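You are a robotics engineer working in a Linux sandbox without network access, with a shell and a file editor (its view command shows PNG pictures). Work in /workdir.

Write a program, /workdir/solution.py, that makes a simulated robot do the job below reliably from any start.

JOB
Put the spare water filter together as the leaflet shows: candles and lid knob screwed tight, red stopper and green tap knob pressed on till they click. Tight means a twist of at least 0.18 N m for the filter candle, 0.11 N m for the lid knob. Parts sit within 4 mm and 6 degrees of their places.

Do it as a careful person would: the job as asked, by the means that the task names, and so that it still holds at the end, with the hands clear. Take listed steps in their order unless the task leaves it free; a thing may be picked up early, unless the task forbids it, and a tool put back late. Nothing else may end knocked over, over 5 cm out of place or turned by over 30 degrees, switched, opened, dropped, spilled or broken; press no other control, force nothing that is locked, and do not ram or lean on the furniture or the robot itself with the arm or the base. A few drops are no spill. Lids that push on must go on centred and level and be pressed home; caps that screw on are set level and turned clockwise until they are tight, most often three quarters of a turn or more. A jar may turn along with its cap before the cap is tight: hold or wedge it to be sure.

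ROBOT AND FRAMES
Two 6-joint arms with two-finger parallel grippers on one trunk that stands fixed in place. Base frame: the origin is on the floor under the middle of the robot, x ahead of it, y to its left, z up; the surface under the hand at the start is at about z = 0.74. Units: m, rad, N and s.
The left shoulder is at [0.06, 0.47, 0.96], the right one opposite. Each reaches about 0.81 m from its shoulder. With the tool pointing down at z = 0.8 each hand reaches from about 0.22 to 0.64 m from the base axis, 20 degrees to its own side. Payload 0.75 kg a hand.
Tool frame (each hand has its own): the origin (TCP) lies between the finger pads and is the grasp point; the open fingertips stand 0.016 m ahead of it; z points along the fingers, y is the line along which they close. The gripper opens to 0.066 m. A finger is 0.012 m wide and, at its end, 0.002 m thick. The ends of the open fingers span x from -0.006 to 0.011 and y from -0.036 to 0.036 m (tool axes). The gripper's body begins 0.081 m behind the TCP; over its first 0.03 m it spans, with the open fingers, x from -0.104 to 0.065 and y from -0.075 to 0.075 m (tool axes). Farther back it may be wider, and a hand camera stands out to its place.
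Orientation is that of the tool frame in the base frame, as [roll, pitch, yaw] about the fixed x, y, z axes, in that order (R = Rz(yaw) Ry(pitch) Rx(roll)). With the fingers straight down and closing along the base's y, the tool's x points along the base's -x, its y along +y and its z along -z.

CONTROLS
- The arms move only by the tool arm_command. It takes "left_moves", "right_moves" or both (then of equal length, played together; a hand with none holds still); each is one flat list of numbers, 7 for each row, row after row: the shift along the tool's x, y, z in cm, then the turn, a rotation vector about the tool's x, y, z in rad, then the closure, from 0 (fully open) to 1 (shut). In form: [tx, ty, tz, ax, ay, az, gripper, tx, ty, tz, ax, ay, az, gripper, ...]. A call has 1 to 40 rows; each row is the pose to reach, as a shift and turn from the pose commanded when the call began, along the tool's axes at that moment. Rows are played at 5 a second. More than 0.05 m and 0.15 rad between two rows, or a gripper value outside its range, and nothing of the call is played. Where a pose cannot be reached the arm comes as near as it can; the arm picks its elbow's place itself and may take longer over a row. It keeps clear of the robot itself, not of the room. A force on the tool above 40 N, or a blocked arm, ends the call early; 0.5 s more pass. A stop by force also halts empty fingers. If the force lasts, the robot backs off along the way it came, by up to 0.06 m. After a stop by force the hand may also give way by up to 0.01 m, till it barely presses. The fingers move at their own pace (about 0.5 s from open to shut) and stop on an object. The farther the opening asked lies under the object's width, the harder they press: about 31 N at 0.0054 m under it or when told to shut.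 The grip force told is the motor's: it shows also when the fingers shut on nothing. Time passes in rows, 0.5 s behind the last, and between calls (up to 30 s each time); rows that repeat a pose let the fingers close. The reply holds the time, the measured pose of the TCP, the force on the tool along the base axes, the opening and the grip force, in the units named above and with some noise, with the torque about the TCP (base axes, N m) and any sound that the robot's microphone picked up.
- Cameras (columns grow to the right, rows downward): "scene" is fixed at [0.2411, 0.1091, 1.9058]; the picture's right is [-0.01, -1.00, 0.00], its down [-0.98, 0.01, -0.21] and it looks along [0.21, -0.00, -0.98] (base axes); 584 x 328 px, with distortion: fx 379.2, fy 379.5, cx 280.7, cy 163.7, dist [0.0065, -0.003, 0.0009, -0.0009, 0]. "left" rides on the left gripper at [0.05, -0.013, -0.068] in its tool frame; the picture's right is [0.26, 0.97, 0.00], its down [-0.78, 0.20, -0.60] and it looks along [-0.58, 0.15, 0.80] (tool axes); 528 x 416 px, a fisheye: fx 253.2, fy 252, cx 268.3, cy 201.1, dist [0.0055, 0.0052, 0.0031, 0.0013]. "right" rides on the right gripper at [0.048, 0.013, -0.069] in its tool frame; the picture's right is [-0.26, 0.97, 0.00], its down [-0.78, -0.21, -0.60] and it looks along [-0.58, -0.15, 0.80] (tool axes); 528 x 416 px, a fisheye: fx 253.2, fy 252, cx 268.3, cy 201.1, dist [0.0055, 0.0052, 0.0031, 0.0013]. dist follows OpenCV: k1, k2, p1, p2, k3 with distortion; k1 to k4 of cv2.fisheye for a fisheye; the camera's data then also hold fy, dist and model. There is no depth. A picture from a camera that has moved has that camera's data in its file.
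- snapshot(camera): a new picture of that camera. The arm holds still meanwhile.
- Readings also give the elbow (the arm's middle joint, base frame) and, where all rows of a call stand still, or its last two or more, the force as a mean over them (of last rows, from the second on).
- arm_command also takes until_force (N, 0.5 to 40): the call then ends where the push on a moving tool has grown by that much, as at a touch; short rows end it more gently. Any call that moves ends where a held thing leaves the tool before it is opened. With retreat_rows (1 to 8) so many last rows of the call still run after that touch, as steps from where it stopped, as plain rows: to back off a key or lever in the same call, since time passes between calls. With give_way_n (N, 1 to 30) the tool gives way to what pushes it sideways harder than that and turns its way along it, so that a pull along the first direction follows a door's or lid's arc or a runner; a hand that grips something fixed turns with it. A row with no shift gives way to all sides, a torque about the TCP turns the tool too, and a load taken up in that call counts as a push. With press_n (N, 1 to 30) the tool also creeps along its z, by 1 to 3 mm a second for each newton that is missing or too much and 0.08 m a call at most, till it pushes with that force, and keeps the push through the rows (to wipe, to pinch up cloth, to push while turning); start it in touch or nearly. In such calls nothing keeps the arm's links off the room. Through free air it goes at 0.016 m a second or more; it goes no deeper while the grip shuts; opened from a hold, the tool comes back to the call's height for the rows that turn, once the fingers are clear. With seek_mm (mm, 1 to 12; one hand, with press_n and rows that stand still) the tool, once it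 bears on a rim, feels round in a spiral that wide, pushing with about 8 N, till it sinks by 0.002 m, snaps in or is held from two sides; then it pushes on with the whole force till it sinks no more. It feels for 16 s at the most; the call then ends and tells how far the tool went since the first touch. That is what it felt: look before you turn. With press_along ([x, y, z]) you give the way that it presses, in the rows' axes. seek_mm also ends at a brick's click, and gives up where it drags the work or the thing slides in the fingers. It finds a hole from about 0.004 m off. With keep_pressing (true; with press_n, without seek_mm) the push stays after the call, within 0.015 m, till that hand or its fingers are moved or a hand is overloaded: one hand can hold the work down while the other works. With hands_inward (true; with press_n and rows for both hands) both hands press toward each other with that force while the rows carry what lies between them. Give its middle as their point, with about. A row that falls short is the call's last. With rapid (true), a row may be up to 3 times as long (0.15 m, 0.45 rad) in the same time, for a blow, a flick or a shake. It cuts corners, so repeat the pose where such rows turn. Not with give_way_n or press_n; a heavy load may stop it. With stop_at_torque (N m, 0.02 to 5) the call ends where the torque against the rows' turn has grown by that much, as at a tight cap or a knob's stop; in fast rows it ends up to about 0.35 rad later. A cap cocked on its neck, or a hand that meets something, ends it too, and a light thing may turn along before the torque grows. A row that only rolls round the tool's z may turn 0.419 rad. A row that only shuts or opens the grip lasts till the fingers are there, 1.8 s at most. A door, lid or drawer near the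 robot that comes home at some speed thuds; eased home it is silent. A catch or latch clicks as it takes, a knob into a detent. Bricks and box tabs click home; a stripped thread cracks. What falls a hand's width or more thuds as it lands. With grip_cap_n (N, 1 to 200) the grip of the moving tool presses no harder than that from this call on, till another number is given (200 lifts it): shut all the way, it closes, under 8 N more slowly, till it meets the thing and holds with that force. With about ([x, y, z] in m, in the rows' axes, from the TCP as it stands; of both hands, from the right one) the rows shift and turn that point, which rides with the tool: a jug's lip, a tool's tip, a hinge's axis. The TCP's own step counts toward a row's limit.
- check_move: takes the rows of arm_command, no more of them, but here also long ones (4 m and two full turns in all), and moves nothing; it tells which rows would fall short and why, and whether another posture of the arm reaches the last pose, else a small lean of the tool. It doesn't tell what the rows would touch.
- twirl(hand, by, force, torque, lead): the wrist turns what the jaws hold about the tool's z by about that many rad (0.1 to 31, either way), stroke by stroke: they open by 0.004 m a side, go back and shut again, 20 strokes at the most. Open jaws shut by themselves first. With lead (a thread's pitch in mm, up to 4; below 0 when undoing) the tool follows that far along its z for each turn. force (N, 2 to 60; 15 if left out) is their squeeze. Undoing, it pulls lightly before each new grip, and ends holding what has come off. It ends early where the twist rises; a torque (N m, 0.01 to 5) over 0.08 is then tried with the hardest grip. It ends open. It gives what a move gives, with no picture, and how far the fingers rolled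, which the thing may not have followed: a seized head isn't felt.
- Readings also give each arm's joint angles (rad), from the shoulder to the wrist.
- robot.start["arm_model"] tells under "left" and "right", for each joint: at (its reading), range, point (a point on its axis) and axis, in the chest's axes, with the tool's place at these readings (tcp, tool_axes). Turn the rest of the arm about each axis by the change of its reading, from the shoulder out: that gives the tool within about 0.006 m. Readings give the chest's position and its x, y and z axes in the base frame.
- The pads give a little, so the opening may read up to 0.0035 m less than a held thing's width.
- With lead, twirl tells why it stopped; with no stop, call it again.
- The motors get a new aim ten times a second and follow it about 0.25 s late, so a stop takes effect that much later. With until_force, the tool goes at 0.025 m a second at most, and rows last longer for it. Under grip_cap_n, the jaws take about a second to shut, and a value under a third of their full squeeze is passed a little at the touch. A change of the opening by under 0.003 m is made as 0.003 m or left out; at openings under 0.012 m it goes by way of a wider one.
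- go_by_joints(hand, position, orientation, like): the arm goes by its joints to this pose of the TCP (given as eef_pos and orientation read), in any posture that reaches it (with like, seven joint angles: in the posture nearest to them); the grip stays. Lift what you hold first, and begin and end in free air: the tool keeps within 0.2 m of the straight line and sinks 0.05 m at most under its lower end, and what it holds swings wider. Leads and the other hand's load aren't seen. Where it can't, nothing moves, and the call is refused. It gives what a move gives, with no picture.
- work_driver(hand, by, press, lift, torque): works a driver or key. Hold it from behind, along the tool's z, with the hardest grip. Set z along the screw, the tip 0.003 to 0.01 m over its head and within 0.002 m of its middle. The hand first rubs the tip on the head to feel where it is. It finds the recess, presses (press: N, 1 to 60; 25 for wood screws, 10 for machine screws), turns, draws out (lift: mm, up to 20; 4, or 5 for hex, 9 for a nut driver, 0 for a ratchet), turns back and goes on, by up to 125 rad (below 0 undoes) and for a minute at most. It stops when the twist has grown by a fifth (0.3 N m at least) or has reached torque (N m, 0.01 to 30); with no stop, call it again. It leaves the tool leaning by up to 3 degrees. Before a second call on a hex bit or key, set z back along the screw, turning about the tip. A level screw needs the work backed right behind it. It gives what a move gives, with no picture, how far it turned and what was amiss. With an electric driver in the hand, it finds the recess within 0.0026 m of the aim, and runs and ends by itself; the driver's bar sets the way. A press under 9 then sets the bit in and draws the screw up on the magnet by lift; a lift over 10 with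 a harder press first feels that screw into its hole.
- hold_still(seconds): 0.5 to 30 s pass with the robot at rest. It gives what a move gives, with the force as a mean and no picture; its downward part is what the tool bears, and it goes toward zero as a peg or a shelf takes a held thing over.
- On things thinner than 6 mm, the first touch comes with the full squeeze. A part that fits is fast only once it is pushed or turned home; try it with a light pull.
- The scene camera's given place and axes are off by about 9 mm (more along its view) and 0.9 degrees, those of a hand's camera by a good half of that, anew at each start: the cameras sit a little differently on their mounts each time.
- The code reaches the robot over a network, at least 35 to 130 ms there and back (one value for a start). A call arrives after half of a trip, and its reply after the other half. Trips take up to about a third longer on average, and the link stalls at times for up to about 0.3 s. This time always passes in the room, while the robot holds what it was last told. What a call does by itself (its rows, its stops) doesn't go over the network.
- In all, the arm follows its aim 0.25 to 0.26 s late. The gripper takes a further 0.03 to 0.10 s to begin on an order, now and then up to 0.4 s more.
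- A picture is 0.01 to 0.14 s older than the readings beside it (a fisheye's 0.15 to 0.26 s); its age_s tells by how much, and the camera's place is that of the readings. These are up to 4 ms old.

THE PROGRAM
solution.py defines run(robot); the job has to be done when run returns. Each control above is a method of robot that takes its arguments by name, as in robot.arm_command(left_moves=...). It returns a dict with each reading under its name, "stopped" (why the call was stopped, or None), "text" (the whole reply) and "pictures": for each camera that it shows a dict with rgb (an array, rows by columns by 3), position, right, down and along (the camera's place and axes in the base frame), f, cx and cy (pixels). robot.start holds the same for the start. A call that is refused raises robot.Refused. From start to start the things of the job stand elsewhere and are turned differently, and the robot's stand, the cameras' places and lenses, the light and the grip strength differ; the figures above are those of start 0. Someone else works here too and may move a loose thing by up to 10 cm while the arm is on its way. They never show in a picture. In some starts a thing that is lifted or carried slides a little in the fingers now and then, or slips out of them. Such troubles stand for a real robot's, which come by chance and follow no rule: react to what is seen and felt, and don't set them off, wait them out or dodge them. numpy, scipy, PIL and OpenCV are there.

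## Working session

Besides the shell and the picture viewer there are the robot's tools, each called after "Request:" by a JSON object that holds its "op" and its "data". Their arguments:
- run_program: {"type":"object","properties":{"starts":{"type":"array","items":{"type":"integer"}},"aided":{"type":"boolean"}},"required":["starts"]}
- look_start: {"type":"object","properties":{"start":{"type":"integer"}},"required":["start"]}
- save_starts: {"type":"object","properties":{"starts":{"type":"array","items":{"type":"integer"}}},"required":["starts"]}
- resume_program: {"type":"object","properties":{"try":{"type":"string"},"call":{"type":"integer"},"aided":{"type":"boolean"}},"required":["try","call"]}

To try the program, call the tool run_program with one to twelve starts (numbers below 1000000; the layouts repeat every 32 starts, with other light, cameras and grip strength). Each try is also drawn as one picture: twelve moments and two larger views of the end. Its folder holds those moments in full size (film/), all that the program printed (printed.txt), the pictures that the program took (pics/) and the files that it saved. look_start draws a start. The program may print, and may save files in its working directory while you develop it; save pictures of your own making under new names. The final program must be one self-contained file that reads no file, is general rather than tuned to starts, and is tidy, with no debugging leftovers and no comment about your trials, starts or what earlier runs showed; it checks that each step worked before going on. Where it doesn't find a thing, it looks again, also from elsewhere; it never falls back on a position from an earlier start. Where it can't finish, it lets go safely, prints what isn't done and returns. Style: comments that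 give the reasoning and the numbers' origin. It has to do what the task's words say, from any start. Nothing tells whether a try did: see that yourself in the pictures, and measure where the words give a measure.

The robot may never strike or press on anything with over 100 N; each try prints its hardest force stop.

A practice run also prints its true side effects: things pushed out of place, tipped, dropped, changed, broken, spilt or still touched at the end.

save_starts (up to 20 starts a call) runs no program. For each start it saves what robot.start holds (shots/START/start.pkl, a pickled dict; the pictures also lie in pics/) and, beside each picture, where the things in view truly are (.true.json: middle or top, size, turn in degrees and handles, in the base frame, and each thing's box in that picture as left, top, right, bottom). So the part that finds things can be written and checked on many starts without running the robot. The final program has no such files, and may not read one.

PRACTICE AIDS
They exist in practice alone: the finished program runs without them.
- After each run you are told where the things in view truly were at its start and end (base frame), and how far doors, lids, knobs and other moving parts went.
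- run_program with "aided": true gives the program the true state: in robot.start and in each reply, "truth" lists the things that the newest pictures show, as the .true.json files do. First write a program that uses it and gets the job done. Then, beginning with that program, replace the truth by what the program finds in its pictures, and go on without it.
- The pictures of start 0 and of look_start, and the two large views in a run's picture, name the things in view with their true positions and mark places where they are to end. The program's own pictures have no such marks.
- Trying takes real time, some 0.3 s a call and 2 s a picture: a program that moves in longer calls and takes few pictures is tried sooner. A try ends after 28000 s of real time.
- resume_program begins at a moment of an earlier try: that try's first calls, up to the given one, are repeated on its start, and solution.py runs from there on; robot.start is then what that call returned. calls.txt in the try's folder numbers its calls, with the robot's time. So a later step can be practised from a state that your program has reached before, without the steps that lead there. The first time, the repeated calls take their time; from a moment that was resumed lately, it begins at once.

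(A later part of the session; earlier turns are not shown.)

```bash
cd /workdir && cat src/a_geometry.py src/b_arm.py src/c_parts.py
```

```text
import re

import cv2
import numpy as np
from scipy.spatial import ConvexHull
from scipy.spatial.transform import Rotation

MM = 0.001
DEG = np.pi / 180
UP = np.array([0.0, 0.0, 1.0])


class Mishap(Exception):
    """Something went otherwise than planned; the step is begun anew."""


class Trouble(Exception):
    """A step that cannot be done; the message says why."""


# ----------------------------------------------------------------------------
# Rigid motions. Poses are 4x4 matrices; leading axes hold batches of them.
# ----------------------------------------------------------------------------

def shift(x=0.0, y=0.0, z=0.0):
    place = np.stack(np.broadcast_arrays(x, y, z), -1)
    T = np.tile(np.eye(4), place.shape[:-1] + (1, 1))
    T[..., :3, 3] = place
    return T


def spin(axis, angle):
    """A turn about the axis 'x', 'y' or 'z'."""
    angle = np.asarray(angle, float)
    i, j = {"x": (1, 2), "y": (2, 0), "z": (0, 1)}[axis]
    T = np.tile(np.eye(4), angle.shape + (1, 1))
    T[..., i, i] = T[..., j, j] = np.cos(angle)
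    T[..., j, i] = np.sin(angle)
    T[..., i, j] = -np.sin(angle)
    return T


def pose(place, axes):
    T = np.eye(4)
    T[:3, :3], T[:3, 3] = axes, place
    return T


def inv(T):
    U = np.array(T, float)
    U[..., :3, :3] = np.swapaxes(T[..., :3, :3], -1, -2)
    U[..., :3, 3] = -np.einsum("...ji,...j->...i", T[..., :3, :3], T[..., :3, 3])
    return U


def apply(T, points):
    points = np.asarray(points, float)
    if points.ndim == 1:
        return T[..., :3, :3] @ points + T[..., :3, 3]
    return points @ np.swapaxes(T[..., :3, :3], -1, -2) + T[..., None, :3, 3]


def twist(x):
    """The pose for six numbers: a shift, then a rotation vector."""
    return pose(x[:3], cv2.Rodrigues(np.array(x[3:6], float))[0])


def untwist(T):
    return np.r_[T[:3, 3], Rotation.from_matrix(T[:3, :3]).as_rotvec()]


def norm(v):
    return np.linalg.norm(v, axis=-1)


def unit(v):
    return v / (norm(v)[..., None] + 1e-12)


def wrap(angle):
    return (angle + np.pi) % (2 * np.pi) - np.pi


def angle_between(a, b):
    return np.arctan2(norm(np.cross(a, b)), np.sum(a * b, -1))


def turn_onto(a, b):
    """The smallest turn that takes direction a to direction b."""
    return twist(np.r_[0, 0, 0, unit(np.cross(a, b)) * angle_between(a, b)])


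def millimetres(*rows):
    return np.array(rows, float) * MM


# ----------------------------------------------------------------------------
# The arms
# ----------------------------------------------------------------------------

# Link lengths, and the angle by which the upper arm's dog-leg sets the elbow off, as in robot.start["arm_model"].
UPPER_ARM, FOREARM, HAND, DOG_LEG = 0.3059, 0.3, 0.1997, 0.1974
SHOULDER = {"left": np.array([0.06, 0.47, 0.96]), "right": np.array([0.06, -0.47, 0.96])}
# Waist, shoulder, elbow, forearm roll, wrist pitch, wrist roll. These ranges lie inside the robot's own: they keep the
# elbow and the wrist from straightening (singular), and the hand from folding onto the forearm.
JOINT_LOW = np.array([-1.2, -1.5, 0.40, -2.2, 0.25, -2.9])
JOINT_HIGH = np.array([2.0, 1.21, 2.75, 2.2, 1.95, 2.9])
FULL_OPENING = 0.066
# The hand cameras' places in the tool frame as the robot gives them (shift, rotation vector).
GIVEN_MOUNT = {"left": twist([0.0479, -0.0127, -0.07, -0.5434, -0.4185, 1.2642]),
               "right": twist([0.0479, 0.0127, -0.07, -0.4477, -0.5825, 1.7592])}
# Half the play that friction leaves each joint when its aim is ramped to and fro (rad), without the shoulder's load.
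DEAD_BAND = np.array([2.5, -1.5, 4.0, 2.3, 3.5, 2.0]) * 1e-3
# The joints' springs (N m a rad), from the force readings as single aims are moved with the hand blocked.
STIFFNESS = np.array([70, 300, 230, 25, 72, 7])


class Link:
    """The robot and its newest readings."""

    def __init__(self, robot):
        self.robot = robot
        self.reply = robot.start
        self.sounds = []

    def call(self, control, **arguments):
        try:
            reply = getattr(self.robot, control)(**arguments)
        except self.robot.Refused as refusal:
            raise Mishap(f"{control} was refused: {refusal}") from refusal
        if "left_eef_pos" in reply:
            self.reply = reply
        self.sounds += re.findall(r"heard: (.*)", reply["text"])
        return reply


class Arm:
    """One arm, addressed in true poses.

    The joints read off by constant angles and the shoulder stands a little off its place, so the true pose of the
    tool is base * (ideal arm at reading + offsets). Both, and the camera's mount, are found by adjust().

    Rows are relative to a commanded pose that is never told. `aim` stands for it: the posture in which the joints would
    come to rest without friction or touch. It is put right after every free move, which also takes up the arm's sag.
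    """

    def __init__(self, link, side):
        self.link, self.side = link, side
        self.sign = 1 if side == "right" else -1
        self.shoulder = SHOULDER[side]
        self.offsets, self.base, self.mount = np.zeros(6), np.eye(4), GIVEN_MOUNT[side]
        self.cast = np.zeros(3)
        self.aim = self.q
        self.closure = 0.0
        self.held, self.grip_width = None, 0.0

    # Kinematics

    def chain(self, q):
        """The frames after each joint of the ideal arm; the last is the tool's."""
        q = np.asarray(q, float)
        waist = shift(*self.shoulder) @ spin("z", self.sign * q[..., 0])
        upper = waist @ spin("y", q[..., 1] + DOG_LEG)
        elbow = upper @ shift(z=UPPER_ARM) @ spin("y", q[..., 2] - DOG_LEG)
        roll = elbow @ shift(z=FOREARM) @ spin("z", self.sign * q[..., 3])
        wrist = roll @ spin("y", q[..., 4])
        return waist, upper, elbow, roll, wrist, wrist @ spin("z", self.sign * q[..., 5]) @ shift(z=HAND)

    def ideal_ik(self, T):
        """Joint angles of the ideal arm with the elbow up; NaN beyond its reach."""
        wrist = T[..., :3, 3] - HAND * T[..., :3, 2] - self.shoulder
        d = norm(wrist)
        waist = np.arctan2(wrist[..., 1], wrist[..., 0])
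        line = np.arctan2(norm(wrist[..., :2]), wrist[..., 2])
        with np.errstate(invalid="ignore"):
            upper = line - np.arccos((UPPER_ARM**2 + d * d - FOREARM**2) / (2 * UPPER_ARM * d))
            fore = line + np.arccos((FOREARM**2 + d * d - UPPER_ARM**2) / (2 * FOREARM * d))
        M = spin("y", -fore) @ spin("z", -waist) @ T
        return np.stack([self.sign * waist, upper - DOG_LEG, fore - upper + DOG_LEG,
                         self.sign * np.arctan2(M[..., 1, 2], M[..., 0, 2]),
                         np.arctan2(norm(M[..., :2, 2]), M[..., 2, 2]),
                         self.sign * np.arctan2(M[..., 2, 1], -M[..., 2, 0])], -1)

    def fk(self, q):
        return self.base @ self.chain(q + self.offsets)[-1]

    def ik(self, T):
        return self.ideal_ik(inv(self.base) @ T) - self.offsets

    def strain(self, q):
        """How awkward a posture is: 0 well inside the joints' ranges, infinite outside them."""
        room = np.minimum(q - JOINT_LOW, JOINT_HIGH - q)
        cost = (np.clip(1 - room / [0.2, 0.2, 0.3, 0.9, 0.4, 0.4], 0, 1) ** 2).sum(-1)
        return np.where((room >= 0).all(-1), cost, np.inf)

    # Readings

    def reading(self, name):
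        return self.link.reply[f"{self.side}_{name}"]

    @property
    def q(self):
        """The joint readings, taken from the pose reading, which is the less noisy of the two."""
        axes = Rotation.from_euler("xyz", self.reading("orientation")).as_matrix()
        q = self.ideal_ik(pose(self.reading("eef_pos"), axes))
        coarse = np.delete(np.array(self.reading("joint angles"), float), 2)
        return q if abs(q - coarse).max() < 0.03 else coarse

    @property
    def tool(self):
        return self.fk(self.q)

    @property
    def width(self):
        return self.reading("grip_width")

    @property
    def emptied(self):
        """Whether the fingers have closed in since they took hold."""
        return self.width < max(self.grip_width - 2.5 * MM, self.grip_width / 2)

    @property
    def load(self):
        """The upward force on the tool."""
        return self.reading("wrist_force")[2]

    @property
    def twist(self):
        """The torque with which the tool turns something clockwise about its z."""
        return -self.chain(self.q)[-1][:3, 2] @ self.reading("torque")

    # Motion

    def rows(self, aims, closures):
        """Rows for arm_command that lead through these joint aims."""
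        steps = inv(self.chain(self.aim)[-1]) @ self.chain(aims)[-1]
        turns = Rotation.from_matrix(steps[:, :3, :3]).as_rotvec()
        return np.c_[steps[:, :3, 3] * 100, turns, np.broadcast_to(closures, len(aims))].ravel().tolist()

    def play(self, aims, closures=None, free=True, **options):
        """One arm_command; `free` says that the hand bears on nothing. Returns why it was stopped, or None."""
        closures = np.atleast_1d(self.closure if closures is None else closures)
        before = self.q
        reply = self.link.call("arm_command", **{f"{self.side}_moves": self.rows(aims, closures)}, **options)
        self.closure = float(closures[-1])
        if reply["stopped"]:
            self.aim = self.q  # the robot has put the commanded pose about where the tool is
        else:
            self.aim = self.reckon_aim(before, aims) if free else aims[-1]
        return reply["stopped"]

    def nudge(self, aim, rows=3):
        """A small step in or near touch. The row is repeated, so that the force is read as a mean."""
        return self.play(np.array([aim] * rows), free=False)

    def relax(self):
        """Take the load off the joints' springs, so that nothing jumps when the fingers open."""
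        self.follow([self.q], 0.02, free=False)

    def band(self):
        """Friction lets each joint rest this far (rad) to either side of its aim; the shoulder's grows with its load."""
        reach = norm((self.chain(self.q)[3][:3, 3] - self.shoulder)[:2])
        return DEAD_BAND + [0, 0.028 * reach, 0, 0, 0, 0]

    def reckon_aim(self, rest, aims):
        """The aim after a free move from the posture `rest`: a joint that has just been driven along trails it by the
        whole of its band, any other lies within its band."""
        band, heading = self.band(), np.zeros(6)
        for aim in aims:
            pulled = np.clip(rest, aim - band, aim + band)
            heading = np.where(pulled != rest, np.sign(pulled - rest), heading)
            rest = pulled
        driven = (heading != 0) & (abs(aims[-1] - rest) > 0.9 * band)
        return self.q + np.where(driven, heading * band, np.clip(aims[-1] - self.q, -band, band))

    def follow(self, path, speed=0.04, **options):
        """Play a line through joint aims, easing in and out; speed is in m a row."""
        path = np.vstack([self.aim, path])
        fine = np.vstack([np.linspace(a, b, 24, endpoint=False) for a, b in zip(path, path[1:])] + [path[-1]])
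        T = self.chain(fine)[-1]
        cosine = (np.einsum("nij,nij->n", T[1:, :3, :3], T[:-1, :3, :3]) - 1) / 2
        effort = np.maximum(norm(np.diff(T[:, :3, 3], axis=0)) / speed,
                            np.arccos(np.clip(cosine, -1, 1)) / min(0.12, 5 * speed))
        length = np.r_[0, np.cumsum(effort + 1e-9)]
        pace = np.ones(int(np.ceil(length[-1])))
        if len(pace) > 2:
            pace = np.r_[0.3, 0.7, pace[2:], 0.7, 0.3]
        marks = np.cumsum(pace) / pace.sum() * length[-1]
        aims = np.stack([np.interp(marks, length, column) for column in fine.T], 1)
        # 20 rows of 0.12 rad keep a call's rotation vectors clear of their wrap at pi.
        for start in range(0, len(aims), 20):
            stopped = self.play(aims[start:start + 20], **options)
            if stopped:
                return stopped
        return None

    def glide(self, T, speed=0.02, **options):
        """Move the tool along a straight line to T, each joint aimed ahead by its friction."""
        start = self.tool
        step = untwist(inv(start) @ T)
        count = int(norm(step[:3]) / 0.015 + norm(step[3:]) / 0.1) + 1
        line = self.ik(np.array([start @ twist(step * (k + 1) / count) for k in range(count)]))
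        if not np.isfinite(line).all():
            raise Mishap(f"a straight move leaves the {self.side} arm's reach")
        line[:, 5] = np.unwrap(np.r_[self.q[5], line[:, 5]])[1:]
        return self.follow(self.lead(line), speed, **options)

    def lead(self, line):
        """Aims that make the joints follow this line; one that has next to no way to go is left alone."""
        heading = np.sign(np.diff(np.vstack([self.q, line]), axis=0))
        matters = abs(line - self.q) > 2e-3
        return np.where(matters, line + heading * self.band(), self.aim)

    def settle(self, T, tolerance=1.2 * MM):
        """Glide to T until the readings agree; a turn counts by what it does 0.1 m from the TCP."""
        for _ in range(4):
            miss = untwist(inv(T) @ self.tool)
            if max(norm(miss[:3]), 0.1 * norm(miss[3:])) < tolerance or self.glide(T):
                return

    def slopes(self, point):
        """How a point that rides with the tool moves with each joint."""
        q = self.q
        return (apply(self.fk(q + 1e-4 * np.eye(6)), point) - apply(self.fk(q), point)).T / 1e-4

    def wrist_aim(self, point, move):
        """Aims that shift a riding point sideways by `move` with the wrist alone, whose steps are the finest."""
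        slope = self.slopes(point)[:2, 3:]
        step = np.linalg.solve(slope.T @ slope + np.diag([1e-3, 1e-3, 0.1]), slope.T @ move[:2])
        step = np.r_[0, 0, 0, np.clip(step, -0.02, 0.02)]
        return np.where(abs(step) > 1e-3, self.q + step + np.sign(step) * self.band(), self.aim)

    def trim(self, point, goal, tolerance=0.4 * MM):
        """Bring a riding point over goal."""
        for _ in range(5):
            miss = goal - apply(self.tool, point)
            if norm(miss[:2]) < tolerance or self.play(self.wrist_aim(point, miss)[None]):
                return

    def sink(self, point, goal, step):
        """Lower a riding point by a small step. Only the shoulder goes down and the wrist keeps the point over goal,
        so that the other joints' jerks stay out of it and a blocked step does not push sideways."""
        slope = self.slopes(point)[:, 1]
        turn = -step / slope[2]
        aim = self.wrist_aim(point, goal - apply(self.tool, point) - slope * turn)
        aim[1] = max(aim[1], self.q[1] + self.band()[1]) + turn
        return self.nudge(aim)

    def spring(self, force):
        """How far the aims must lie beyond the joints for the tool to press straight down with that force."""
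        return -force * self.slopes(np.zeros(3))[2] / STIFFNESS

    def grip(self, opening):
        closure = float(np.clip(1 - opening / FULL_OPENING, 0, 1))
        if closure != self.closure:
            self.play(np.array([self.aim] * 2), closure, free=False)


# ----------------------------------------------------------------------------
# Shapes. Lengths are given in mm, measured from the parts' outlines in hand-camera pictures.
# ----------------------------------------------------------------------------

TABLE = 0.74


def circle(count):
    angles = np.linspace(0, 2 * np.pi, int(count), endpoint=False)
    return np.c_[np.cos(angles), np.sin(angles), 0 * angles]


class Solid:
    """A solid of revolution about the z axis of `at`; its (radius, height) profile runs with the material on the left."""

    CELL, BORDER = 0.5 * MM, 50 * MM

    def __init__(self, profile, colour=None, at=np.eye(4)):
        self.profile, self.colour, self.at, self.back = millimetres(*profile), colour, at, inv(at)
        self.edges = np.diff(self.profile, axis=0)
        self.normals = unit(self.edges[:, ::-1] * [1, -1])
        self.field = None

    def distance(self, points):
        """Signed distance from the surface, looked up in a table; it levels off at BORDER."""
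        if self.field is None:
            corners = (self.profile + self.BORDER) / self.CELL
            whole = np.vstack([corners, (corners * [-1, 1] + [2 * self.BORDER / self.CELL, 0])])
            inside = np.zeros(np.ceil(corners.max(0) + self.BORDER / self.CELL).astype(int)[::-1], np.uint8)
            cv2.fillPoly(inside, list(np.round(whole).astype(np.int32).reshape(2, -1, 2)), 1)
            self.field = self.CELL * (cv2.distanceTransform(1 - inside, cv2.DIST_L2, 5)
                                      - cv2.distanceTransform(inside, cv2.DIST_L2, 5))
        p = apply(self.back, points)
        cells = [np.clip((v + self.BORDER) / self.CELL + 0.5, 0, n - 1).astype(int)
                 for v, n in zip((p[:, 2], np.hypot(p[:, 0], p[:, 1])), self.field.shape)]
        return self.field[cells[0], cells[1]]

    def hides(self, points, eye):
        """Which points this solid hides from the eye: the rays are cut with each cone and disc of its surface."""
        p = apply(self.back, points)
        ray = apply(self.back, eye) - p
        length = norm(ray)[:, None]
        (px, py, pz), (dx, dy, dz) = p.T[:, :, None], (ray / length).T[:, :, None]
        (r0, z0), (dr, rise) = self.profile[:-1].T, self.edges.T
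        with np.errstate(all="ignore"):
            t = (z0 - pz) / dz
            along = (np.hypot(px + t * dx, py + t * dy) - r0) / dr
            hit = (rise == 0) & (t > MM) & (t < length) & (along > 0) & (along < 1)
            slope = dr / rise
            r = r0 + slope * (pz - z0)
            a, b = dx * dx + dy * dy - (slope * dz) ** 2, px * dx + py * dy - r * slope * dz
            root = np.sqrt(b * b - a * (px * px + py * py - r * r))
            for t in ((-b - root) / a, (-b + root) / a):
                along = (pz + t * dz - z0) / rise
                hit |= (t > MM) & (t < length) & (along > 0) & (along < 1)
        return hit.any(1)

    def skin(self, gap=4 * MM):
        rings = [start + edge * f for start, edge in zip(self.profile, self.edges)
                 for f in np.arange(0, 1, min(1, 3 * gap / norm(edge)))]
        return apply(self.at, np.vstack([circle(1 + 2 * np.pi * r / gap) * r + UP * z for r, z in rings]))

    def outline(self, eye, gap):
        """Points where the surface turns away from the eye, and the directions that lead out of the silhouette."""
        eye = apply(self.back, eye)
        points, outward = [], []
        for i, (r, z) in enumerate(self.profile[:-1]):
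            before, after = self.normals[i - 1], self.normals[i]
            if r > 0 and before[0] * after[1] - before[1] * after[0] > 0:
                e = circle(np.clip(2 * np.pi * r / gap, 16, 120))
                p = e * r + UP * z
                n0, n1 = e * before[0] + UP * before[1], e * after[0] + UP * after[1]
                turns = (n0 * (eye - p)).sum(1) * (n1 * (eye - p)).sum(1) < 0
                points.append(p[turns])
                outward.append(across(e[:, [1, 0, 2]] * [-1, 1, 0], eye - p, n0 + n1)[turns])
            cosine = (r - after[1] * (eye[2] - z) / max(after[0], 1e-9)) / (norm(eye[:2]) + 1e-9)
            if after[0] > 0.1 and abs(cosine) < 1:
                count = max(1, int(norm(self.edges[i]) / gap))
                line = self.profile[i] + (np.arange(count)[:, None] + 0.5) / count * self.edges[i]
                for angle in np.arctan2(eye[1], eye[0]) + np.arccos(cosine) * np.array([1, -1]):
                    e = np.array([np.cos(angle), np.sin(angle), 0])
                    points.append(line[:, :1] * e + line[:, 1:] * UP)
                    outward.append(np.tile(e * after[0] + UP * after[1], (count, 1)))
        points, outward = apply(self.at, np.vstack(points)), np.vstack(outward) @ self.at[:3, :3].T
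        return points, outward


class Ring:
    """A circle on a surface where a colour ends. `facing` is the surface's normal and `outward` leads out of the colour,
    both as (radial, axial)."""

    def __init__(self, radius, height, facing, outward, colour, at=np.eye(4)):
        self.radius, self.height, self.colour, self.at = radius * MM, height * MM, colour, at
        self.facing, self.outward = facing, outward

    def outline(self, eye, gap):
        e = circle(np.clip(2 * np.pi * self.radius / gap, 16, 120))
        p = e * self.radius + UP * self.height
        sight = unit(apply(inv(self.at), eye) - p)
        seen = ((e * self.facing[0] + UP * self.facing[1]) * sight).sum(1) > 0.25
        outward = across(e[:, [1, 0, 2]] * [-1, 1, 0], sight, e * self.outward[0] + UP * self.outward[1])
        return apply(self.at, p[seen]), outward[seen] @ self.at[:3, :3].T


def across(tangent, sight, side):
    """The direction across an edge as the eye sees it, toward the given side."""
    n = unit(np.cross(tangent, sight))
    return n * np.sign((n * side).sum(1))[:, None]


class Block:
    """A box between two corners."""

    def __init__(self, low, high, colour=None, at=np.eye(4)):
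        (self.low, self.high), self.colour, self.at, self.back = millimetres(low, high), colour, at, inv(at)

    def distance(self, points):
        p = apply(self.back, points)
        out = np.maximum(self.low - p, p - self.high)
        return norm(np.maximum(out, 0)) + np.minimum(out.max(1), 0)

    def hides(self, points, eye):
        p = apply(self.back, points)
        with np.errstate(all="ignore"):
            t = (np.array([self.low, self.high])[:, None] - p) / (apply(self.back, eye) - p)
        return np.maximum(t.min(0).max(1), 0.01) < np.minimum(t.max(0).min(1), 1)

    def skin(self, gap=8 * MM):
        axes = [np.linspace(a, b, int((b - a) / gap) + 2) for a, b in zip(self.low, self.high)]
        p = np.stack(np.meshgrid(*axes), -1).reshape(-1, 3)
        return apply(self.at, p[((p == self.low) | (p == self.high)).sum(1) >= 2])

    def outline(self, eye, gap):
        """The border of the -y face: that of a thin sheet seen from its front."""
        (x0, y, z0), (x1, _, z1) = self.low, self.high
        corners = apply(self.at, [(x0, y, z0), (x1, y, z0), (x1, y, z1), (x0, y, z1)])
        sides = np.repeat(np.roll(corners, -1, 0) - corners, 20, 0)
        points = np.repeat(corners, 20, 0) + sides * np.tile(np.linspace(0.05, 0.95, 20), 4)[:, None]
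        return points, across(sides, eye - points, points - corners.mean(0))


def cylinder(radius, low, high, colour=None, at=np.eye(4)):
    return Solid([(0, low), (radius, low), (radius, high), (0, high)], colour, at)


class Kind:
    """A sort of thing: the solids it takes up, the marks by which it is seen (its solids, if none are given), and
    the keys, marks which show how a round thing is turned."""

    def __init__(self, name, solids, marks=None, keys=()):
        self.name, self.solids, self.marks, self.keys = name, solids, marks or solids, list(keys)
        self.skin = np.vstack([solid.skin() for solid in solids])
        self.low, self.high = self.skin.min(0), self.skin.max(0)
        self.middle = (self.low + self.high) / 2
        self.reach = norm(self.skin - self.middle).max()
        self.radius, self.height = self.high[0], self.high[2]
        self.rests = [np.eye(4)]


class Thing:
    """A thing of the job. T is its pose in the base frame, or in the tool frame while an arm holds it. It moves with
    its carrier, the thing on which it sits. There it may be fitted (as the leaflet wants it), and fast (screwed or
    snapped on) too."""

    def __init__(self, kind, T):
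        self.kind, self.marks = kind, kind.marks
        self.carrier, self.offset = None, T
        self.arm = self.hold = None
        self.fitted = self.fast = False
        self.rested, self.turned = [], 0.0

    @property
    def T(self):
        return self.offset if self.carrier is None else self.carrier.T @ self.offset

    @T.setter
    def T(self, T):
        self.offset = T if self.carrier is None else inv(self.carrier.T) @ T

    def put(self, T, carrier=None, arm=None):
        self.carrier, self.arm = carrier, arm
        self.T = T

    @property
    def name(self):
        return self.kind.name

    @property
    def middle(self):
        return apply(self.T, self.kind.middle)

    @property
    def lies(self):
        return self.T[2, 2] < 0.9

    @property
    def root(self):
        return self if self.carrier is None else self.carrier.root

    def distance(self, points):
        p = apply(inv(self.T), points)
        return np.min([solid.distance(p) for solid in self.kind.solids], 0)


def lying(height, droop=0.0):
    """On its side, the axis along x; `height` is that of the thing's origin, `droop` the tilt of its top."""
    return shift(z=height * MM) @ spin("y", np.pi / 2 + droop)


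# Each thing's origin is on its axis at its lowest point as built in; z is up. The crock's tap points along -y, and
# the leaflet has the chamber's candle sockets on the tap's side and the stopper's hole opposite.
PEG = shift(0, -0.1205, 0.056)
STOPPER_HOLE = shift(0, 0.036)
SOCKETS = [shift(x, -0.012) for x in (-0.030, 0.030)]
HOLDER_HOLES = [shift(x, 0, 0.016) for x in (-0.062, 0.0023, 0.0623)]
SIDEWAYS, UPWARD = (1, 0), (0, 1)

TAP = [cylinder(8, 78, 112, "white", shift(z=0.040) @ spin("x", np.pi / 2)),
       Solid([(0, -40), (5, -40), (10, -24), (10, -2), (4, -2), (4, 7), (0, 7)], "white", PEG)]
CROCK_SHELL = Solid([(0, 0), (74, 0), (78, 5), (78, 120), (72, 120), (72, 22), (5, 22), (5, 35), (0, 35)])
CROCK = Kind("crock", [CROCK_SHELL] + TAP, [Solid([(0, 2), (74.4, 2), (77.8, 5.3), (78, 119.5), (0, 119.5)], "cream")], TAP)
CHAMBER = Kind("upper chamber",
               [Solid([(0, 0), (62, 0), (62, 10), (75, 11), (76, 95), (72, 95), (72, 14), (59, 13), (59, 4), (0, 4)])],
               [Solid([(0, 0), (62, 0), (62, 10), (75, 11.7), (76, 95), (0, 95)], "sky")],
               [Ring(9.5, 6.5, UPWARD, SIDEWAYS, "brass", socket) for socket in SOCKETS])
LID_BODY = Solid([(0, 0), (68, 0), (68, 8), (77, 8), (77, 10.3), (11.2, 18), (11.2, 34), (0, 34)], "sky")
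LID = Kind("lid", [LID_BODY, cylinder(3, 34, 44)], [LID_BODY])
COLLAR = Kind("collar", [Solid([(66.2, 0), (71, 0), (71, 8), (80.8, 8), (80.5, 19.7), (66.2, 19.7), (66.2, 0)], "blue")])
CARTRIDGE = Kind("cartridge", [Solid([(0, 0), (21.8, 0), (21.8, 74), (20, 76), (0, 76)], "white")])
SEAL = Kind("seal", [Solid([(9.7, 0), (18.2, 0), (18.2, 10), (9.7, 10), (9.7, 0)], "black")])
TAP_KNOB = Kind("tap knob", [Solid([(0, 0), (11.8, 0), (11.3, 19), (0, 19)], "green")])
LID_KNOB = Kind("lid knob", [Solid([(0, 0), (15.7, 0), (15.7, 19.5), (10, 21.3), (0, 22)], "gloss")])
STOPPER = Kind("stopper", [Solid([(0, 0), (4.5, 0), (4.5, 6), (11, 6), (11, 10), (7, 10), (7, 41), (0, 41)], "red")])
CANDLE_FOOT = [(0, 0), (4, 0), (4, 8), (18, 8), (18, 18)]
CANDLE_STONE = [(17.3, 18), (17.3, 72), (16.4, 76), (14.3, 79.2), (11, 81.4), (7, 82), (0, 82)]
CANDLE = Kind("candle", [Solid(CANDLE_FOOT + CANDLE_STONE)],
              [Solid([(0, 18)] + CANDLE_STONE, "stone"), Solid(CANDLE_FOOT + [(0, 18)], "blue")])
HOLDER = Kind("holder", [Block((-90, -28, 0), (90, 28, 16))],
              [Ring(5.5, 0, UPWARD, SIDEWAYS, "hole", hole) for hole in HOLDER_HOLES])
LEAFLET_SHEET = Block((-210, 0, 0), (210, 4, 297), "white", shift(y=-0.0965) @ spin("x", -27 * DEG))
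LEAFLET = Kind("leaflet", [LEAFLET_SHEET, Block((-210, -20, 0), (210, 96, 140))], [LEAFLET_SHEET])
STOPPER.rests = [lying(12.2, 7.4 * DEG)]
CANDLE.rests = [lying(18.5, 1.5 * DEG)]
STOPPER.stud, CANDLE.stud = 6 * MM, 8.5 * MM

# A finger's cross-sections in the tool frame: z, then x from and to, then y from and to beyond half the opening.
FINGER = millimetres((15.1, -0.8, 9.4, -0.1, 0), (5.2, -4.7, 12, 1.1, 3.5), (-14.9, -10.7, 15.5, 2.4, 13.4),
                     (-38.6, -19.1, 20.6, 4.7, 22.5), (-46.8, -21.9, 28.1, 5.4, 23.7), (-53.4, -24.3, 28.7, 6.1, 24.3),
                     (-63, -20, 22, 7, 26), (-81, -20, 20, 7, 27))


def finger_corners(opening, steps):
    """The four long edges of both fingers, as an array of finger, section, corner, xyz."""
    marks = np.arange(0, len(FINGER) - 1 + 1e-9, 1 / steps)
    z, x0, x1, y0, y1 = (np.interp(marks, np.arange(len(FINGER)), column) for column in FINGER.T)
    return np.array([np.stack([np.c_[x, side * (y + opening / 2), z]
                               for x, y in ((x0, y0), (x1, y0), (x1, y1), (x0, y1))], 1) for side in (1, -1)])
```

```bash
cd /workdir && free -g && nproc && df -h . | tail -1 && sed -n 296,420p src/f_hands.py
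```

```text
               total        used        free      shared  buff/cache   available
Mem:               3           0           3           0           0           3
Swap:              0           0           0
2
/dev/vda        252G  5.4G   76G   7% /
        The camera tells the thing's height to about 2 mm. So a shallow drop may show only against a try that stayed
        higher, and then the lowest try is made again."""
        pecks, tries = list(PECKS), []
        while pecks and len(tries) < 20:
            offset = pecks.pop(0)
            height = self.land(arm, shift(*offset) @ seat.T, depth)
            tries.append((height, offset))
            lowest, best = min(tries, key=lambda pair: pair[0])
            inside = np.clip(max(pair[0] for pair in tries) - 2.2 * MM, depth - 3 * MM, depth - MM)
            if height < inside:
                return
            if lowest < inside and len(tries) % 2 == 0:
                pecks.insert(0, best)
            arm.relax()
            arm.glide(shift(z=6 * MM) @ arm.tool)
        raise Mishap(f"the {arm.held.name} does not go in")

    def set_down(self, arm, place):
        thing = arm.held
        thing.rested.append(apply(place.T, thing.kind.middle))
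        depth = thing.kind.stud if place.carrier else 0
        place = self.hover(arm, place, depth)
        if place.carrier:
            self.feel_in(arm, place, depth)
        elif self.lower(arm, shift(z=-3 * MM) @ place.T @ inv(thing.T), 8 * MM, 4) > 9 * MM:
            raise Mishap(f"something is under the {thing.name}")
        self.let_go(arm, place)

    def free_hands(self):
        """After a mishap: lift the hands off the work, put down what they hold and look for what they have lost."""
        for arm in self.arms:
            thing = arm.held
            if thing:
                arm.relax()
                arm.glide(self.above(arm, arm.tool, 0.025), 0.008)
            elif abs(arm.q - PARK).max() > 0.1:
                arm.relax()
                self.back_off(arm)
            if thing and arm.emptied:
                thing.put(shift(*arm.tool[:2, 3], TABLE) @ thing.kind.rests[0])
                arm.held = None
                self.find_again(thing)
            elif thing:
                self.look_for_slide(arm)
                self.set_down(arm, self.place_aside(arm))

    # Fastening

    def press(self, arm, most):
        """Press the held thing straight down, 2 N harder each time, till it snaps in."""
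        start, lead, heard = arm.tool, arm.aim - arm.q, len(self.link.sounds)
        for force in np.arange(2, 1.5 * most, 2):
            sunk = start[2, 3] - arm.tool[2, 3]
            if "snap" in self.link.sounds[heard:] or arm.load > most or sunk > 6 * MM:
                break
            arm.nudge(arm.ik(shift(z=-sunk) @ start) + lead + arm.spring(force))
        if "snap" not in self.link.sounds[heard:]:
            raise Mishap(f"the {arm.held.name} did not click")

    def turning(self, arm, centre, angles, push=PUSH):
        """Aims that turn the held part on by these angles, clockwise about the upright through centre, and push it down."""
        part = arm.tool @ arm.held.T
        lag = arm.sign * (arm.aim - arm.q)[5]
        parts = shift(*(centre - part[:3, 3])[:2]) @ upright(part) @ spin("z", -lag - np.asarray(angles))
        return arm.ik(parts @ inv(arm.held.T)) + arm.spring(push)

    def regrip(self, arm, centre, roll):
        """Wind the wrist to that roll. The fingers open by 3 mm a side only, since the chamber's rim is near."""
        thing = arm.held
        arm.relax()
        part = shift(*centre[:2], (arm.tool @ thing.T)[2, 3])
        arm.grip(thing.hold.width + 6 * MM)
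        arm.follow([np.r_[arm.aim[:5], roll * arm.sign]])
        arm.trim(np.zeros(3), centre)
        self.close_on(arm, thing, thing.hold)
        thing.T = inv(arm.tool) @ part

    def tighten(self, arm, centre, tight, most):
        """Go on turning in steps, by `most` rad or till the twist, read at rest, passes `tight`. At the thread's end it
        rises by 1.2 N m a rad, so the steps shrink as it grows."""
        twist = 0
        while arm.sign * arm.q[5] < 2.85 and (most > 0 or twist > 0.1):
            step = np.clip((tight - twist) / 2, 0.03, 0.12)
            arm.nudge(self.turning(arm, centre, step), 5)
            twist, most = arm.twist, most - step
            if twist > tight:
                return True
        return False

    def screw(self, arm, turns, tight):
        """Turn the held part down its thread of so many turns till it takes the twist `tight`; thing.turned keeps count.

        The last of the way is made in steps. The robot's own stop on torque is only a guard: it tells no peak, and
        springs back so that the carrier turns."""
        thing, centre = arm.held, (arm.tool @ arm.held.T)[:3, 3]
        end = 2 * np.pi * turns
        while True:
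            arm.nudge(self.turning(arm, centre, 0))
            places = [centre]
            while arm.sign * arm.q[5] < 2.3:
                roll = arm.sign * arm.q[5]
                # Well past the expected end, the thread has caught late or not at all, and steps would take too long.
                run = min(1.55, 2.55 - roll, end - 0.5 - thing.turned if thing.turned < end + 1.5 else 1)
                stopped = run < 0.22 or arm.play(self.turning(arm, centre, np.arange(0.11, run, 0.11)), free=False,
                                                 stop_at_torque=0.16)
                done = (stopped or arm.twist > 0.12) and self.tighten(arm, centre, tight, 0.6)
                self.check_hold(arm)
                thing.turned += max(arm.sign * arm.q[5] - roll, 0.1)
                if done or thing.turned > end + 4 * np.pi:
                    return done
                places.append((arm.tool @ thing.T)[:3, 3])
            # The thread leads the hand round its true axis, so the part seems to circle about that.
            centre = np.mean(places[:4], 0)
            self.regrip(arm, centre, -2.6)

    def unscrew(self, arm, turns):
        """Turn the held part back till it is sure to be off its thread."""
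        thing, centre = arm.held, (arm.tool @ arm.held.T)[:3, 3]
        for _ in range(int(min(thing.turned, 2 * np.pi * turns) + 2)):
            if arm.sign * arm.q[5] < -1.7:
                self.regrip(arm, centre, 2.6)
            arm.play(self.turning(arm, centre, np.linspace(-0.1, -1, 10), 4), free=False)
        thing.turned = 0.0
```

Request:
{"op": "run_program", "data": {"starts": [99,115,118,97,98,100,101,102,103,105], "aided": true}}

```text
start 99: the program ran to its end; ended at 1865 s after 1338 calls; force stops 1, the hardest at 40 N; side effects: none; picture: runs/029_start99/film.png
truly, at the start (base frame, m): filter crock middle [0.433, -0.043, 0.8], turned 86.0 degrees; mineral cartridge middle [0.353, 0.294, 0.778], turned 121.0 degrees; filter collar middle [0.498, 0.186, 0.75], turned -95.0 degrees; upper chamber middle [0.49, -0.25, 0.787], turned -90.0 degrees; filter lid middle [0.305, 0.137, 0.762], turned -92.0 degrees; candle seal middle [0.422, -0.502, 0.745], turned -89.0 degrees; candle seal middle [0.619, -0.276, 0.745], turned -97.0 degrees; tap knob middle [0.37, -0.178, 0.75], turned -56.0 degrees; blanking stopper middle [0.566, -0.343, 0.749], turned 1.0 degrees; lid knob middle [0.559, 0.394, 0.751], turned -118.0 degrees; filter candle middle [0.315, -0.209, 0.757], turned 11.0 degrees; filter candle middle [0.472, -0.397, 0.757], turned 135.0 degrees; candle holder middle [0.32, -0.385, 0.748], turned -90.0 degrees; water filter leaflet middle [0.75, 0.062, 0.873], turned -103.0 degrees
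truly, at the end (base frame, m): filter crock middle [0.314, -0.058, 0.8], turned 87.0 degrees; filter collar middle [0.288, -0.058, 0.862], turned 163.0 degrees; upper chamber middle [0.288, -0.06, 0.909], turned 89.0 degrees; filter lid middle [0.288, -0.06, 0.972], turned 8.0 degrees; tap knob middle [0.408, -0.062, 0.806], turned -35.0 degrees; lid knob middle [0.288, -0.06, 0.994], turned -94.0 degrees; candle holder middle [0.309, -0.391, 0.748], turned -88.0 degrees

start 115: the program ran to its end; ended at 1843 s after 1347 calls; force stops 0; side effects: none; picture: runs/029_start115/film.png
truly, at the start (base frame, m): filter crock middle [0.457, 0.05, 0.8], turned 104.0 degrees; mineral cartridge middle [0.444, 0.382, 0.778], turned 27.0 degrees; filter collar middle [0.515, 0.253, 0.75], turned -90.0 degrees; upper chamber middle [0.519, -0.153, 0.787], turned -95.0 degrees; filter lid middle [0.3, 0.257, 0.762], turned -96.0 degrees; candle seal middle [0.392, -0.165, 0.745], turned -31.0 degrees; candle seal middle [0.406, -0.468, 0.745], turned -13.0 degrees; tap knob middle [0.274, -0.009, 0.75], turned -159.0 degrees; blanking stopper middle [0.479, -0.309, 0.749], turned -150.0 degrees; lid knob middle [0.301, 0.425, 0.751], turned -90.0 degrees; filter candle middle [0.394, -0.316, 0.757], turned -156.0 degrees; filter candle middle [0.304, -0.453, 0.757], turned 170.0 degrees; candle holder middle [0.32, -0.285, 0.748], turned -90.0 degrees; water filter leaflet middle [0.775, 0.16, 0.873], turned -93.0 degrees
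truly, at the end (base frame, m): filter crock middle [0.312, -0.056, 0.8], turned 104.0 degrees; filter collar middle [0.286, -0.063, 0.862], turned -175.0 degrees; upper chamber middle [0.286, -0.064, 0.909], turned 102.0 degrees; filter lid middle [0.286, -0.064, 0.972], turned 90.0 degrees; tap knob middle [0.403, -0.034, 0.806], turned -37.0 degrees; lid knob middle [0.286, -0.064, 0.994], turned 177.0 degrees; candle holder middle [0.312, -0.291, 0.748], turned -91.0 degrees

start 118: the program ran to its end; ended at 2401 s after 1848 calls; force stops 0; side effects: none; picture: runs/029_start118/film.png
truly, at the start (base frame, m): filter crock middle [0.525, 0.044, 0.8], turned -107.0 degrees; mineral cartridge middle [0.511, 0.518, 0.778], turned -25.0 degrees; filter collar middle [0.595, 0.331, 0.75], turned 89.0 degrees; upper chamber middle [0.704, -0.18, 0.787], turned 60.0 degrees; filter lid middle [0.379, 0.33, 0.762], turned 100.0 degrees; candle seal middle [0.487, -0.154, 0.745], turned -99.0 degrees; candle seal middle [0.475, -0.371, 0.745], turned -135.0 degrees; tap knob middle [0.316, -0.155, 0.75], turned -86.0 degrees; blanking stopper middle [0.342, -0.398, 0.749], turned -155.0 degrees; lid knob middle [0.64, 0.492, 0.751], turned 38.0 degrees; filter candle middle [0.298, -0.3, 0.757], turned 0.0 degrees; filter candle middle [0.526, -0.269, 0.757], turned -49.0 degrees; candle holder middle [0.37, -0.285, 0.748], turned -90.0 degrees
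truly, at the end (base frame, m): filter crock middle [0.32, -0.07, 0.8], turned -105.0 degrees; filter collar middle [0.346, -0.078, 0.862], turned 64.0 degrees; upper chamber middle [0.346, -0.078, 0.909], turned -105.0 degrees; filter lid middle [0.346, -0.078, 0.972], turned -80.0 degrees; tap knob middle [0.23, -0.045, 0.806], turned 84.0 degrees; lid knob middle [0.346, -0.078, 0.994], turned -119.0 degrees; candle holder middle [0.372, -0.283, 0.748], turned -90.0 degrees

start 97: the program ran to its end; ended at 1094 s after 845 calls; force stops 0; side effects: wf seal1 on the floor; picture: runs/029_start97/film.png
truly, at the start (base frame, m): filter crock middle [0.475, -0.047, 0.8], turned -89.0 degrees; mineral cartridge middle [0.629, 0.31, 0.778], turned 31.0 degrees; filter collar middle [0.575, 0.152, 0.75], turned -170.0 degrees; upper chamber middle [0.686, -0.229, 0.787], turned -175.0 degrees; filter lid middle [0.364, 0.162, 0.762], turned -73.0 degrees; candle seal middle [0.294, -0.321, 0.745], turned -63.0 degrees; candle seal middle [0.521, -0.294, 0.745], turned -76.0 degrees; tap knob middle [0.283, -0.483, 0.75], turned 15.0 degrees; blanking stopper middle [0.517, -0.26, 0.749], turned -100.0 degrees; lid knob middle [0.432, 0.333, 0.751], turned -160.0 degrees; filter candle middle [0.484, -0.543, 0.757], turned 83.0 degrees; filter candle middle [0.549, -0.407, 0.757], turned -83.0 degrees; candle holder middle [0.37, -0.385, 0.748], turned -90.0 degrees
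truly, at the end (base frame, m): filter crock middle [0.321, -0.078, 0.8], turned -87.0 degrees; mineral cartridge middle [0.347, -0.078, 0.8], turned 61.0 degrees; filter collar middle [0.347, -0.077, 0.862], turned -175.0 degrees; upper chamber middle [0.348, -0.075, 0.909], turned -88.0 degrees; filter lid middle [0.364, 0.162, 0.762], turned -73.0 degrees; candle seal middle [0.629, 0.339, 0.018], turned -91.0 degrees; tap knob middle [0.227, -0.082, 0.806], turned 18.0 degrees; blanking stopper middle [0.384, -0.074, 0.886], turned -127.0 degrees; lid knob middle [0.483, -0.279, 0.751], turned -164.0 degrees; filter candle middle [0.484, -0.543, 0.757], turned 83.0 degrees; filter candle middle [0.549, -0.407, 0.757], turned -83.0 degrees; candle holder middle [0.365, -0.386, 0.748], turned -88.0 degrees; mug middle [0.82, -0.47, 0.787], turned 110.0 degrees; lemon middle [0.79, -0.59, 0.768], turned -90.0 degrees

start 98: the program ran to its end; ended at 1877 s after 1315 calls; force stops 0; side effects: none; picture: runs/029_start98/film.png
truly, at the start (base frame, m): filter crock middle [0.544, -0.048, 0.8], turned -92.0 degrees; mineral cartridge middle [0.539, 0.393, 0.778], turned -93.0 degrees; filter collar middle [0.558, 0.202, 0.75], turned -85.0 degrees; upper chamber middle [0.604, -0.25, 0.787], turned -149.0 degrees; filter lid middle [0.349, 0.165, 0.762], turned -89.0 degrees; candle seal middle [0.382, -0.55, 0.745], turned 48.0 degrees; candle seal middle [0.345, -0.182, 0.745], turned -90.0 degrees; tap knob middle [0.28, -0.315, 0.75], turned -140.0 degrees; blanking stopper middle [0.635, -0.415, 0.749], turned 69.0 degrees; lid knob middle [0.395, 0.342, 0.751], turned 132.0 degrees; filter candle middle [0.505, -0.473, 0.757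], turned 35.0 degrees; filter candle middle [0.316, -0.013, 0.757], turned 141.0 degrees; candle holder middle [0.37, -0.385, 0.748], turned -90.0 degrees
truly, at the end (base frame, m): filter crock middle [0.319, -0.072, 0.8], turned -92.0 degrees; filter collar middle [0.344, -0.074, 0.862], turned -70.0 degrees; upper chamber middle [0.344, -0.075, 0.909], turned -93.0 degrees; filter lid middle [0.343, -0.076, 0.972], turned 139.0 degrees; tap knob middle [0.225, -0.068, 0.806], turned -161.0 degrees; lid knob middle [0.343, -0.076, 0.994], turned -14.0 degrees; candle holder middle [0.366, -0.385, 0.748], turned -92.0 degrees

start 100: the program ran to its end; ended at 2138 s after 1502 calls; force stops 1, the hardest at 46 N; side effects: none; picture: runs/029_start100/film.png
truly, at the start (base frame, m): filter crock middle [0.523, 0.015, 0.8], turned -96.0 degrees; mineral cartridge middle [0.335, 0.333, 0.778], turned -25.0 degrees; filter collar middle [0.517, 0.237, 0.75], turned -87.0 degrees; upper chamber middle [0.49, -0.2, 0.787], turned -90.0 degrees; filter lid middle [0.293, 0.174, 0.762], turned -85.0 degrees; candle seal middle [0.406, -0.329, 0.745], turned 34.0 degrees; candle seal middle [0.507, -0.315, 0.745], turned -115.0 degrees; tap knob middle [0.345, -0.076, 0.75], turned -133.0 degrees; blanking stopper middle [0.568, -0.375, 0.749], turned 173.0 degrees; lid knob middle [0.533, 0.394, 0.751], turned 8.0 degrees; filter candle middle [0.29, -0.186, 0.757], turned 10.0 degrees; filter candle middle [0.475, -0.44, 0.757], turned -172.0 degrees; candle holder middle [0.32, -0.335, 0.748], turned -90.0 degrees
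truly, at the end (base frame, m): filter crock middle [0.321, -0.077, 0.8], turned -94.0 degrees; filter collar middle [0.346, -0.08, 0.862], turned 174.0 degrees; upper chamber middle [0.345, -0.081, 0.909], turned -96.0 degrees; filter lid middle [0.345, -0.082, 0.972], turned 107.0 degrees; tap knob middle [0.227, -0.07, 0.806], turned 139.0 degrees; lid knob middle [0.345, -0.082, 0.994], turned 1.0 degrees; candle holder middle [0.313, -0.338, 0.748], turned -94.0 degrees

start 101: the program ran to its end; ended at 1851 s after 1349 calls; force stops 0; side effects: none; picture: runs/029_start101/film.png
truly, at the start (base frame, m): filter crock middle [0.502, -0.022, 0.8], turned -91.0 degrees; mineral cartridge middle [0.39, 0.28, 0.778], turned 100.0 degrees; filter collar middle [0.557, 0.193, 0.75], turned -99.0 degrees; upper chamber middle [0.656, -0.242, 0.787], turned 119.0 degrees; filter lid middle [0.353, 0.156, 0.762], turned -91.0 degrees; candle seal middle [0.631, -0.389, 0.745], turned -173.0 degrees; candle seal middle [0.476, -0.471, 0.745], turned -125.0 degrees; tap knob middle [0.289, -0.036, 0.75], turned -129.0 degrees; blanking stopper middle [0.31, -0.273, 0.749], turned 176.0 degrees; lid knob middle [0.504, 0.361, 0.751], turned -168.0 degrees; filter candle middle [0.447, -0.228, 0.757], turned 121.0 degrees; filter candle middle [0.466, -0.579, 0.757], turned -77.0 degrees; candle holder middle [0.37, -0.385, 0.748], turned -90.0 degrees
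truly, at the end (base frame, m): filter crock middle [0.319, -0.076, 0.8], turned -90.0 degrees; filter collar middle [0.345, -0.075, 0.862], turned -65.0 degrees; upper chamber middle [0.345, -0.076, 0.909], turned -89.0 degrees; filter lid middle [0.345, -0.077, 0.972], turned -147.0 degrees; tap knob middle [0.225, -0.076, 0.806], turned -143.0 degrees; lid knob middle [0.345, -0.077, 0.994], turned 29.0 degrees; candle holder middle [0.364, -0.386, 0.748], turned -91.0 degrees

start 102: the program ran to its end; ended at 2070 s after 1467 calls; force stops 0; side effects: none; picture: runs/029_start102/film.png
truly, at the start (base frame, m): filter crock middle [0.5, 0.016, 0.8], turned -86.0 degrees; mineral cartridge middle [0.482, 0.445, 0.778], turned -93.0 degrees; filter collar middle [0.516, 0.206, 0.75], turned -88.0 degrees; upper chamber middle [0.464, -0.243, 0.787], turned -77.0 degrees; filter lid middle [0.318, 0.21, 0.762], turned -86.0 degrees; candle seal middle [0.615, -0.232, 0.745], turned -56.0 degrees; candle seal middle [0.336, 0.019, 0.745], turned -19.0 degrees; tap knob middle [0.41, -0.37, 0.75], turned 78.0 degrees; blanking stopper middle [0.501, -0.505, 0.749], turned -65.0 degrees; lid knob middle [0.461, 0.347, 0.751], turned -115.0 degrees; filter candle middle [0.346, -0.483, 0.757], turned 59.0 degrees; filter candle middle [0.502, -0.439, 0.757], turned 59.0 degrees; candle holder middle [0.32, -0.335, 0.748], turned -90.0 degrees
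truly, at the end (base frame, m): filter crock middle [0.329, -0.109, 0.8], turned -85.0 degrees; filter collar middle [0.354, -0.108, 0.862], turned -57.0 degrees; upper chamber middle [0.354, -0.109, 0.909], turned -86.0 degrees; filter lid middle [0.354, -0.11, 0.972], turned 103.0 degrees; tap knob middle [0.235, -0.118, 0.806], turned -156.0 degrees; lid knob middle [0.354, -0.11, 0.994], turned 98.0 degrees; candle holder middle [0.312, -0.335, 0.748], turned -95.0 degrees

start 103: the program ran to its end; ended at 2045 s after 1398 calls; force stops 0; side effects: none; picture: runs/029_start103/film.png
truly, at the start (base frame, m): filter crock middle [0.546, -0.055, 0.8], turned -88.0 degrees; mineral cartridge middle [0.528, 0.288, 0.778], turned 155.0 degrees; filter collar middle [0.6, 0.151, 0.75], turned 83.0 degrees; upper chamber middle [0.705, -0.263, 0.787], turned -36.0 degrees; filter lid middle [0.401, 0.171, 0.762], turned -88.0 degrees; candle seal middle [0.508, -0.244, 0.745], turned 141.0 degrees; candle seal middle [0.531, -0.416, 0.745], turned -117.0 degrees; tap knob middle [0.378, -0.102, 0.75], turned 23.0 degrees; blanking stopper middle [0.519, -0.246, 0.757], turned -109.0 degrees; lid knob middle [0.602, 0.346, 0.751], turned 133.0 degrees; filter candle middle [0.367, -0.551, 0.757], turned -87.0 degrees; filter candle middle [0.518, -0.327, 0.757], turned -58.0 degrees
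truly, at the end (base frame, m): filter crock middle [0.341, -0.09, 0.8], turned -89.0 degrees; filter collar middle [0.365, -0.09, 0.862], turned 95.0 degrees; upper chamber middle [0.364, -0.091, 0.909], turned -87.0 degrees; filter lid middle [0.363, -0.092, 0.972], turned 168.0 degrees; tap knob middle [0.246, -0.091, 0.806], turned 79.0 degrees; lid knob middle [0.363, -0.092, 0.994], turned -22.0 degrees; candle holder middle [0.406, -0.386, 0.748], turned -92.0 degrees

start 105: the program ran to its end; ended at 296 s after 187 calls; force stops 0; side effects: none; picture: runs/029_start105/film.png
truly, at the start (base frame, m): filter crock middle [0.393, 0.017, 0.8], turned -88.0 degrees; mineral cartridge middle [0.437, 0.426, 0.778], turned -131.0 degrees; filter collar middle [0.536, 0.223, 0.75], turned -70.0 degrees; upper chamber middle [0.685, -0.215, 0.787], turned 52.0 degrees; filter lid middle [0.315, 0.193, 0.762], turned -90.0 degrees; candle seal middle [0.522, -0.154, 0.745], turned 100.0 degrees; candle seal middle [0.549, -0.356, 0.745], turned 178.0 degrees; tap knob middle [0.392, -0.48, 0.75], turned -77.0 degrees; blanking stopper middle [0.227, -0.394, 0.749], turned 154.0 degrees; lid knob middle [0.282, 0.355, 0.751], turned -82.0 degrees; filter candle middle [0.311, -0.163, 0.757], turned 28.0 degrees; filter candle middle [0.444, -0.404, 0.758], turned -82.0 degrees; candle holder middle [0.384, -0.316, 0.748], turned -91.0 degrees
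truly, at the end (base frame, m): filter crock middle [0.393, 0.017, 0.8], turned -88.0 degrees; mineral cartridge middle [0.437, 0.426, 0.778], turned -131.0 degrees; filter collar middle [0.536, 0.223, 0.75], turned -70.0 degrees; upper chamber middle [0.685, -0.215, 0.787], turned 52.0 degrees; filter lid middle [0.315, 0.193, 0.762], turned -90.0 degrees; candle seal middle [0.522, -0.154, 0.745], turned 100.0 degrees; candle seal middle [0.549, -0.356, 0.745], turned 178.0 degrees; tap knob middle [0.392, -0.48, 0.75], turned -77.0 degrees; blanking stopper middle [0.227, -0.394, 0.749], turned 154.0 degrees; lid knob middle [0.279, 0.363, 0.751], turned -82.0 degrees; filter candle middle [0.498, -0.263, 0.757], turned -129.0 degrees; filter candle middle [0.444, -0.404, 0.758], turned -82.0 degrees; candle holder middle [0.384, -0.316, 0.748], turned -91.0 degrees
```

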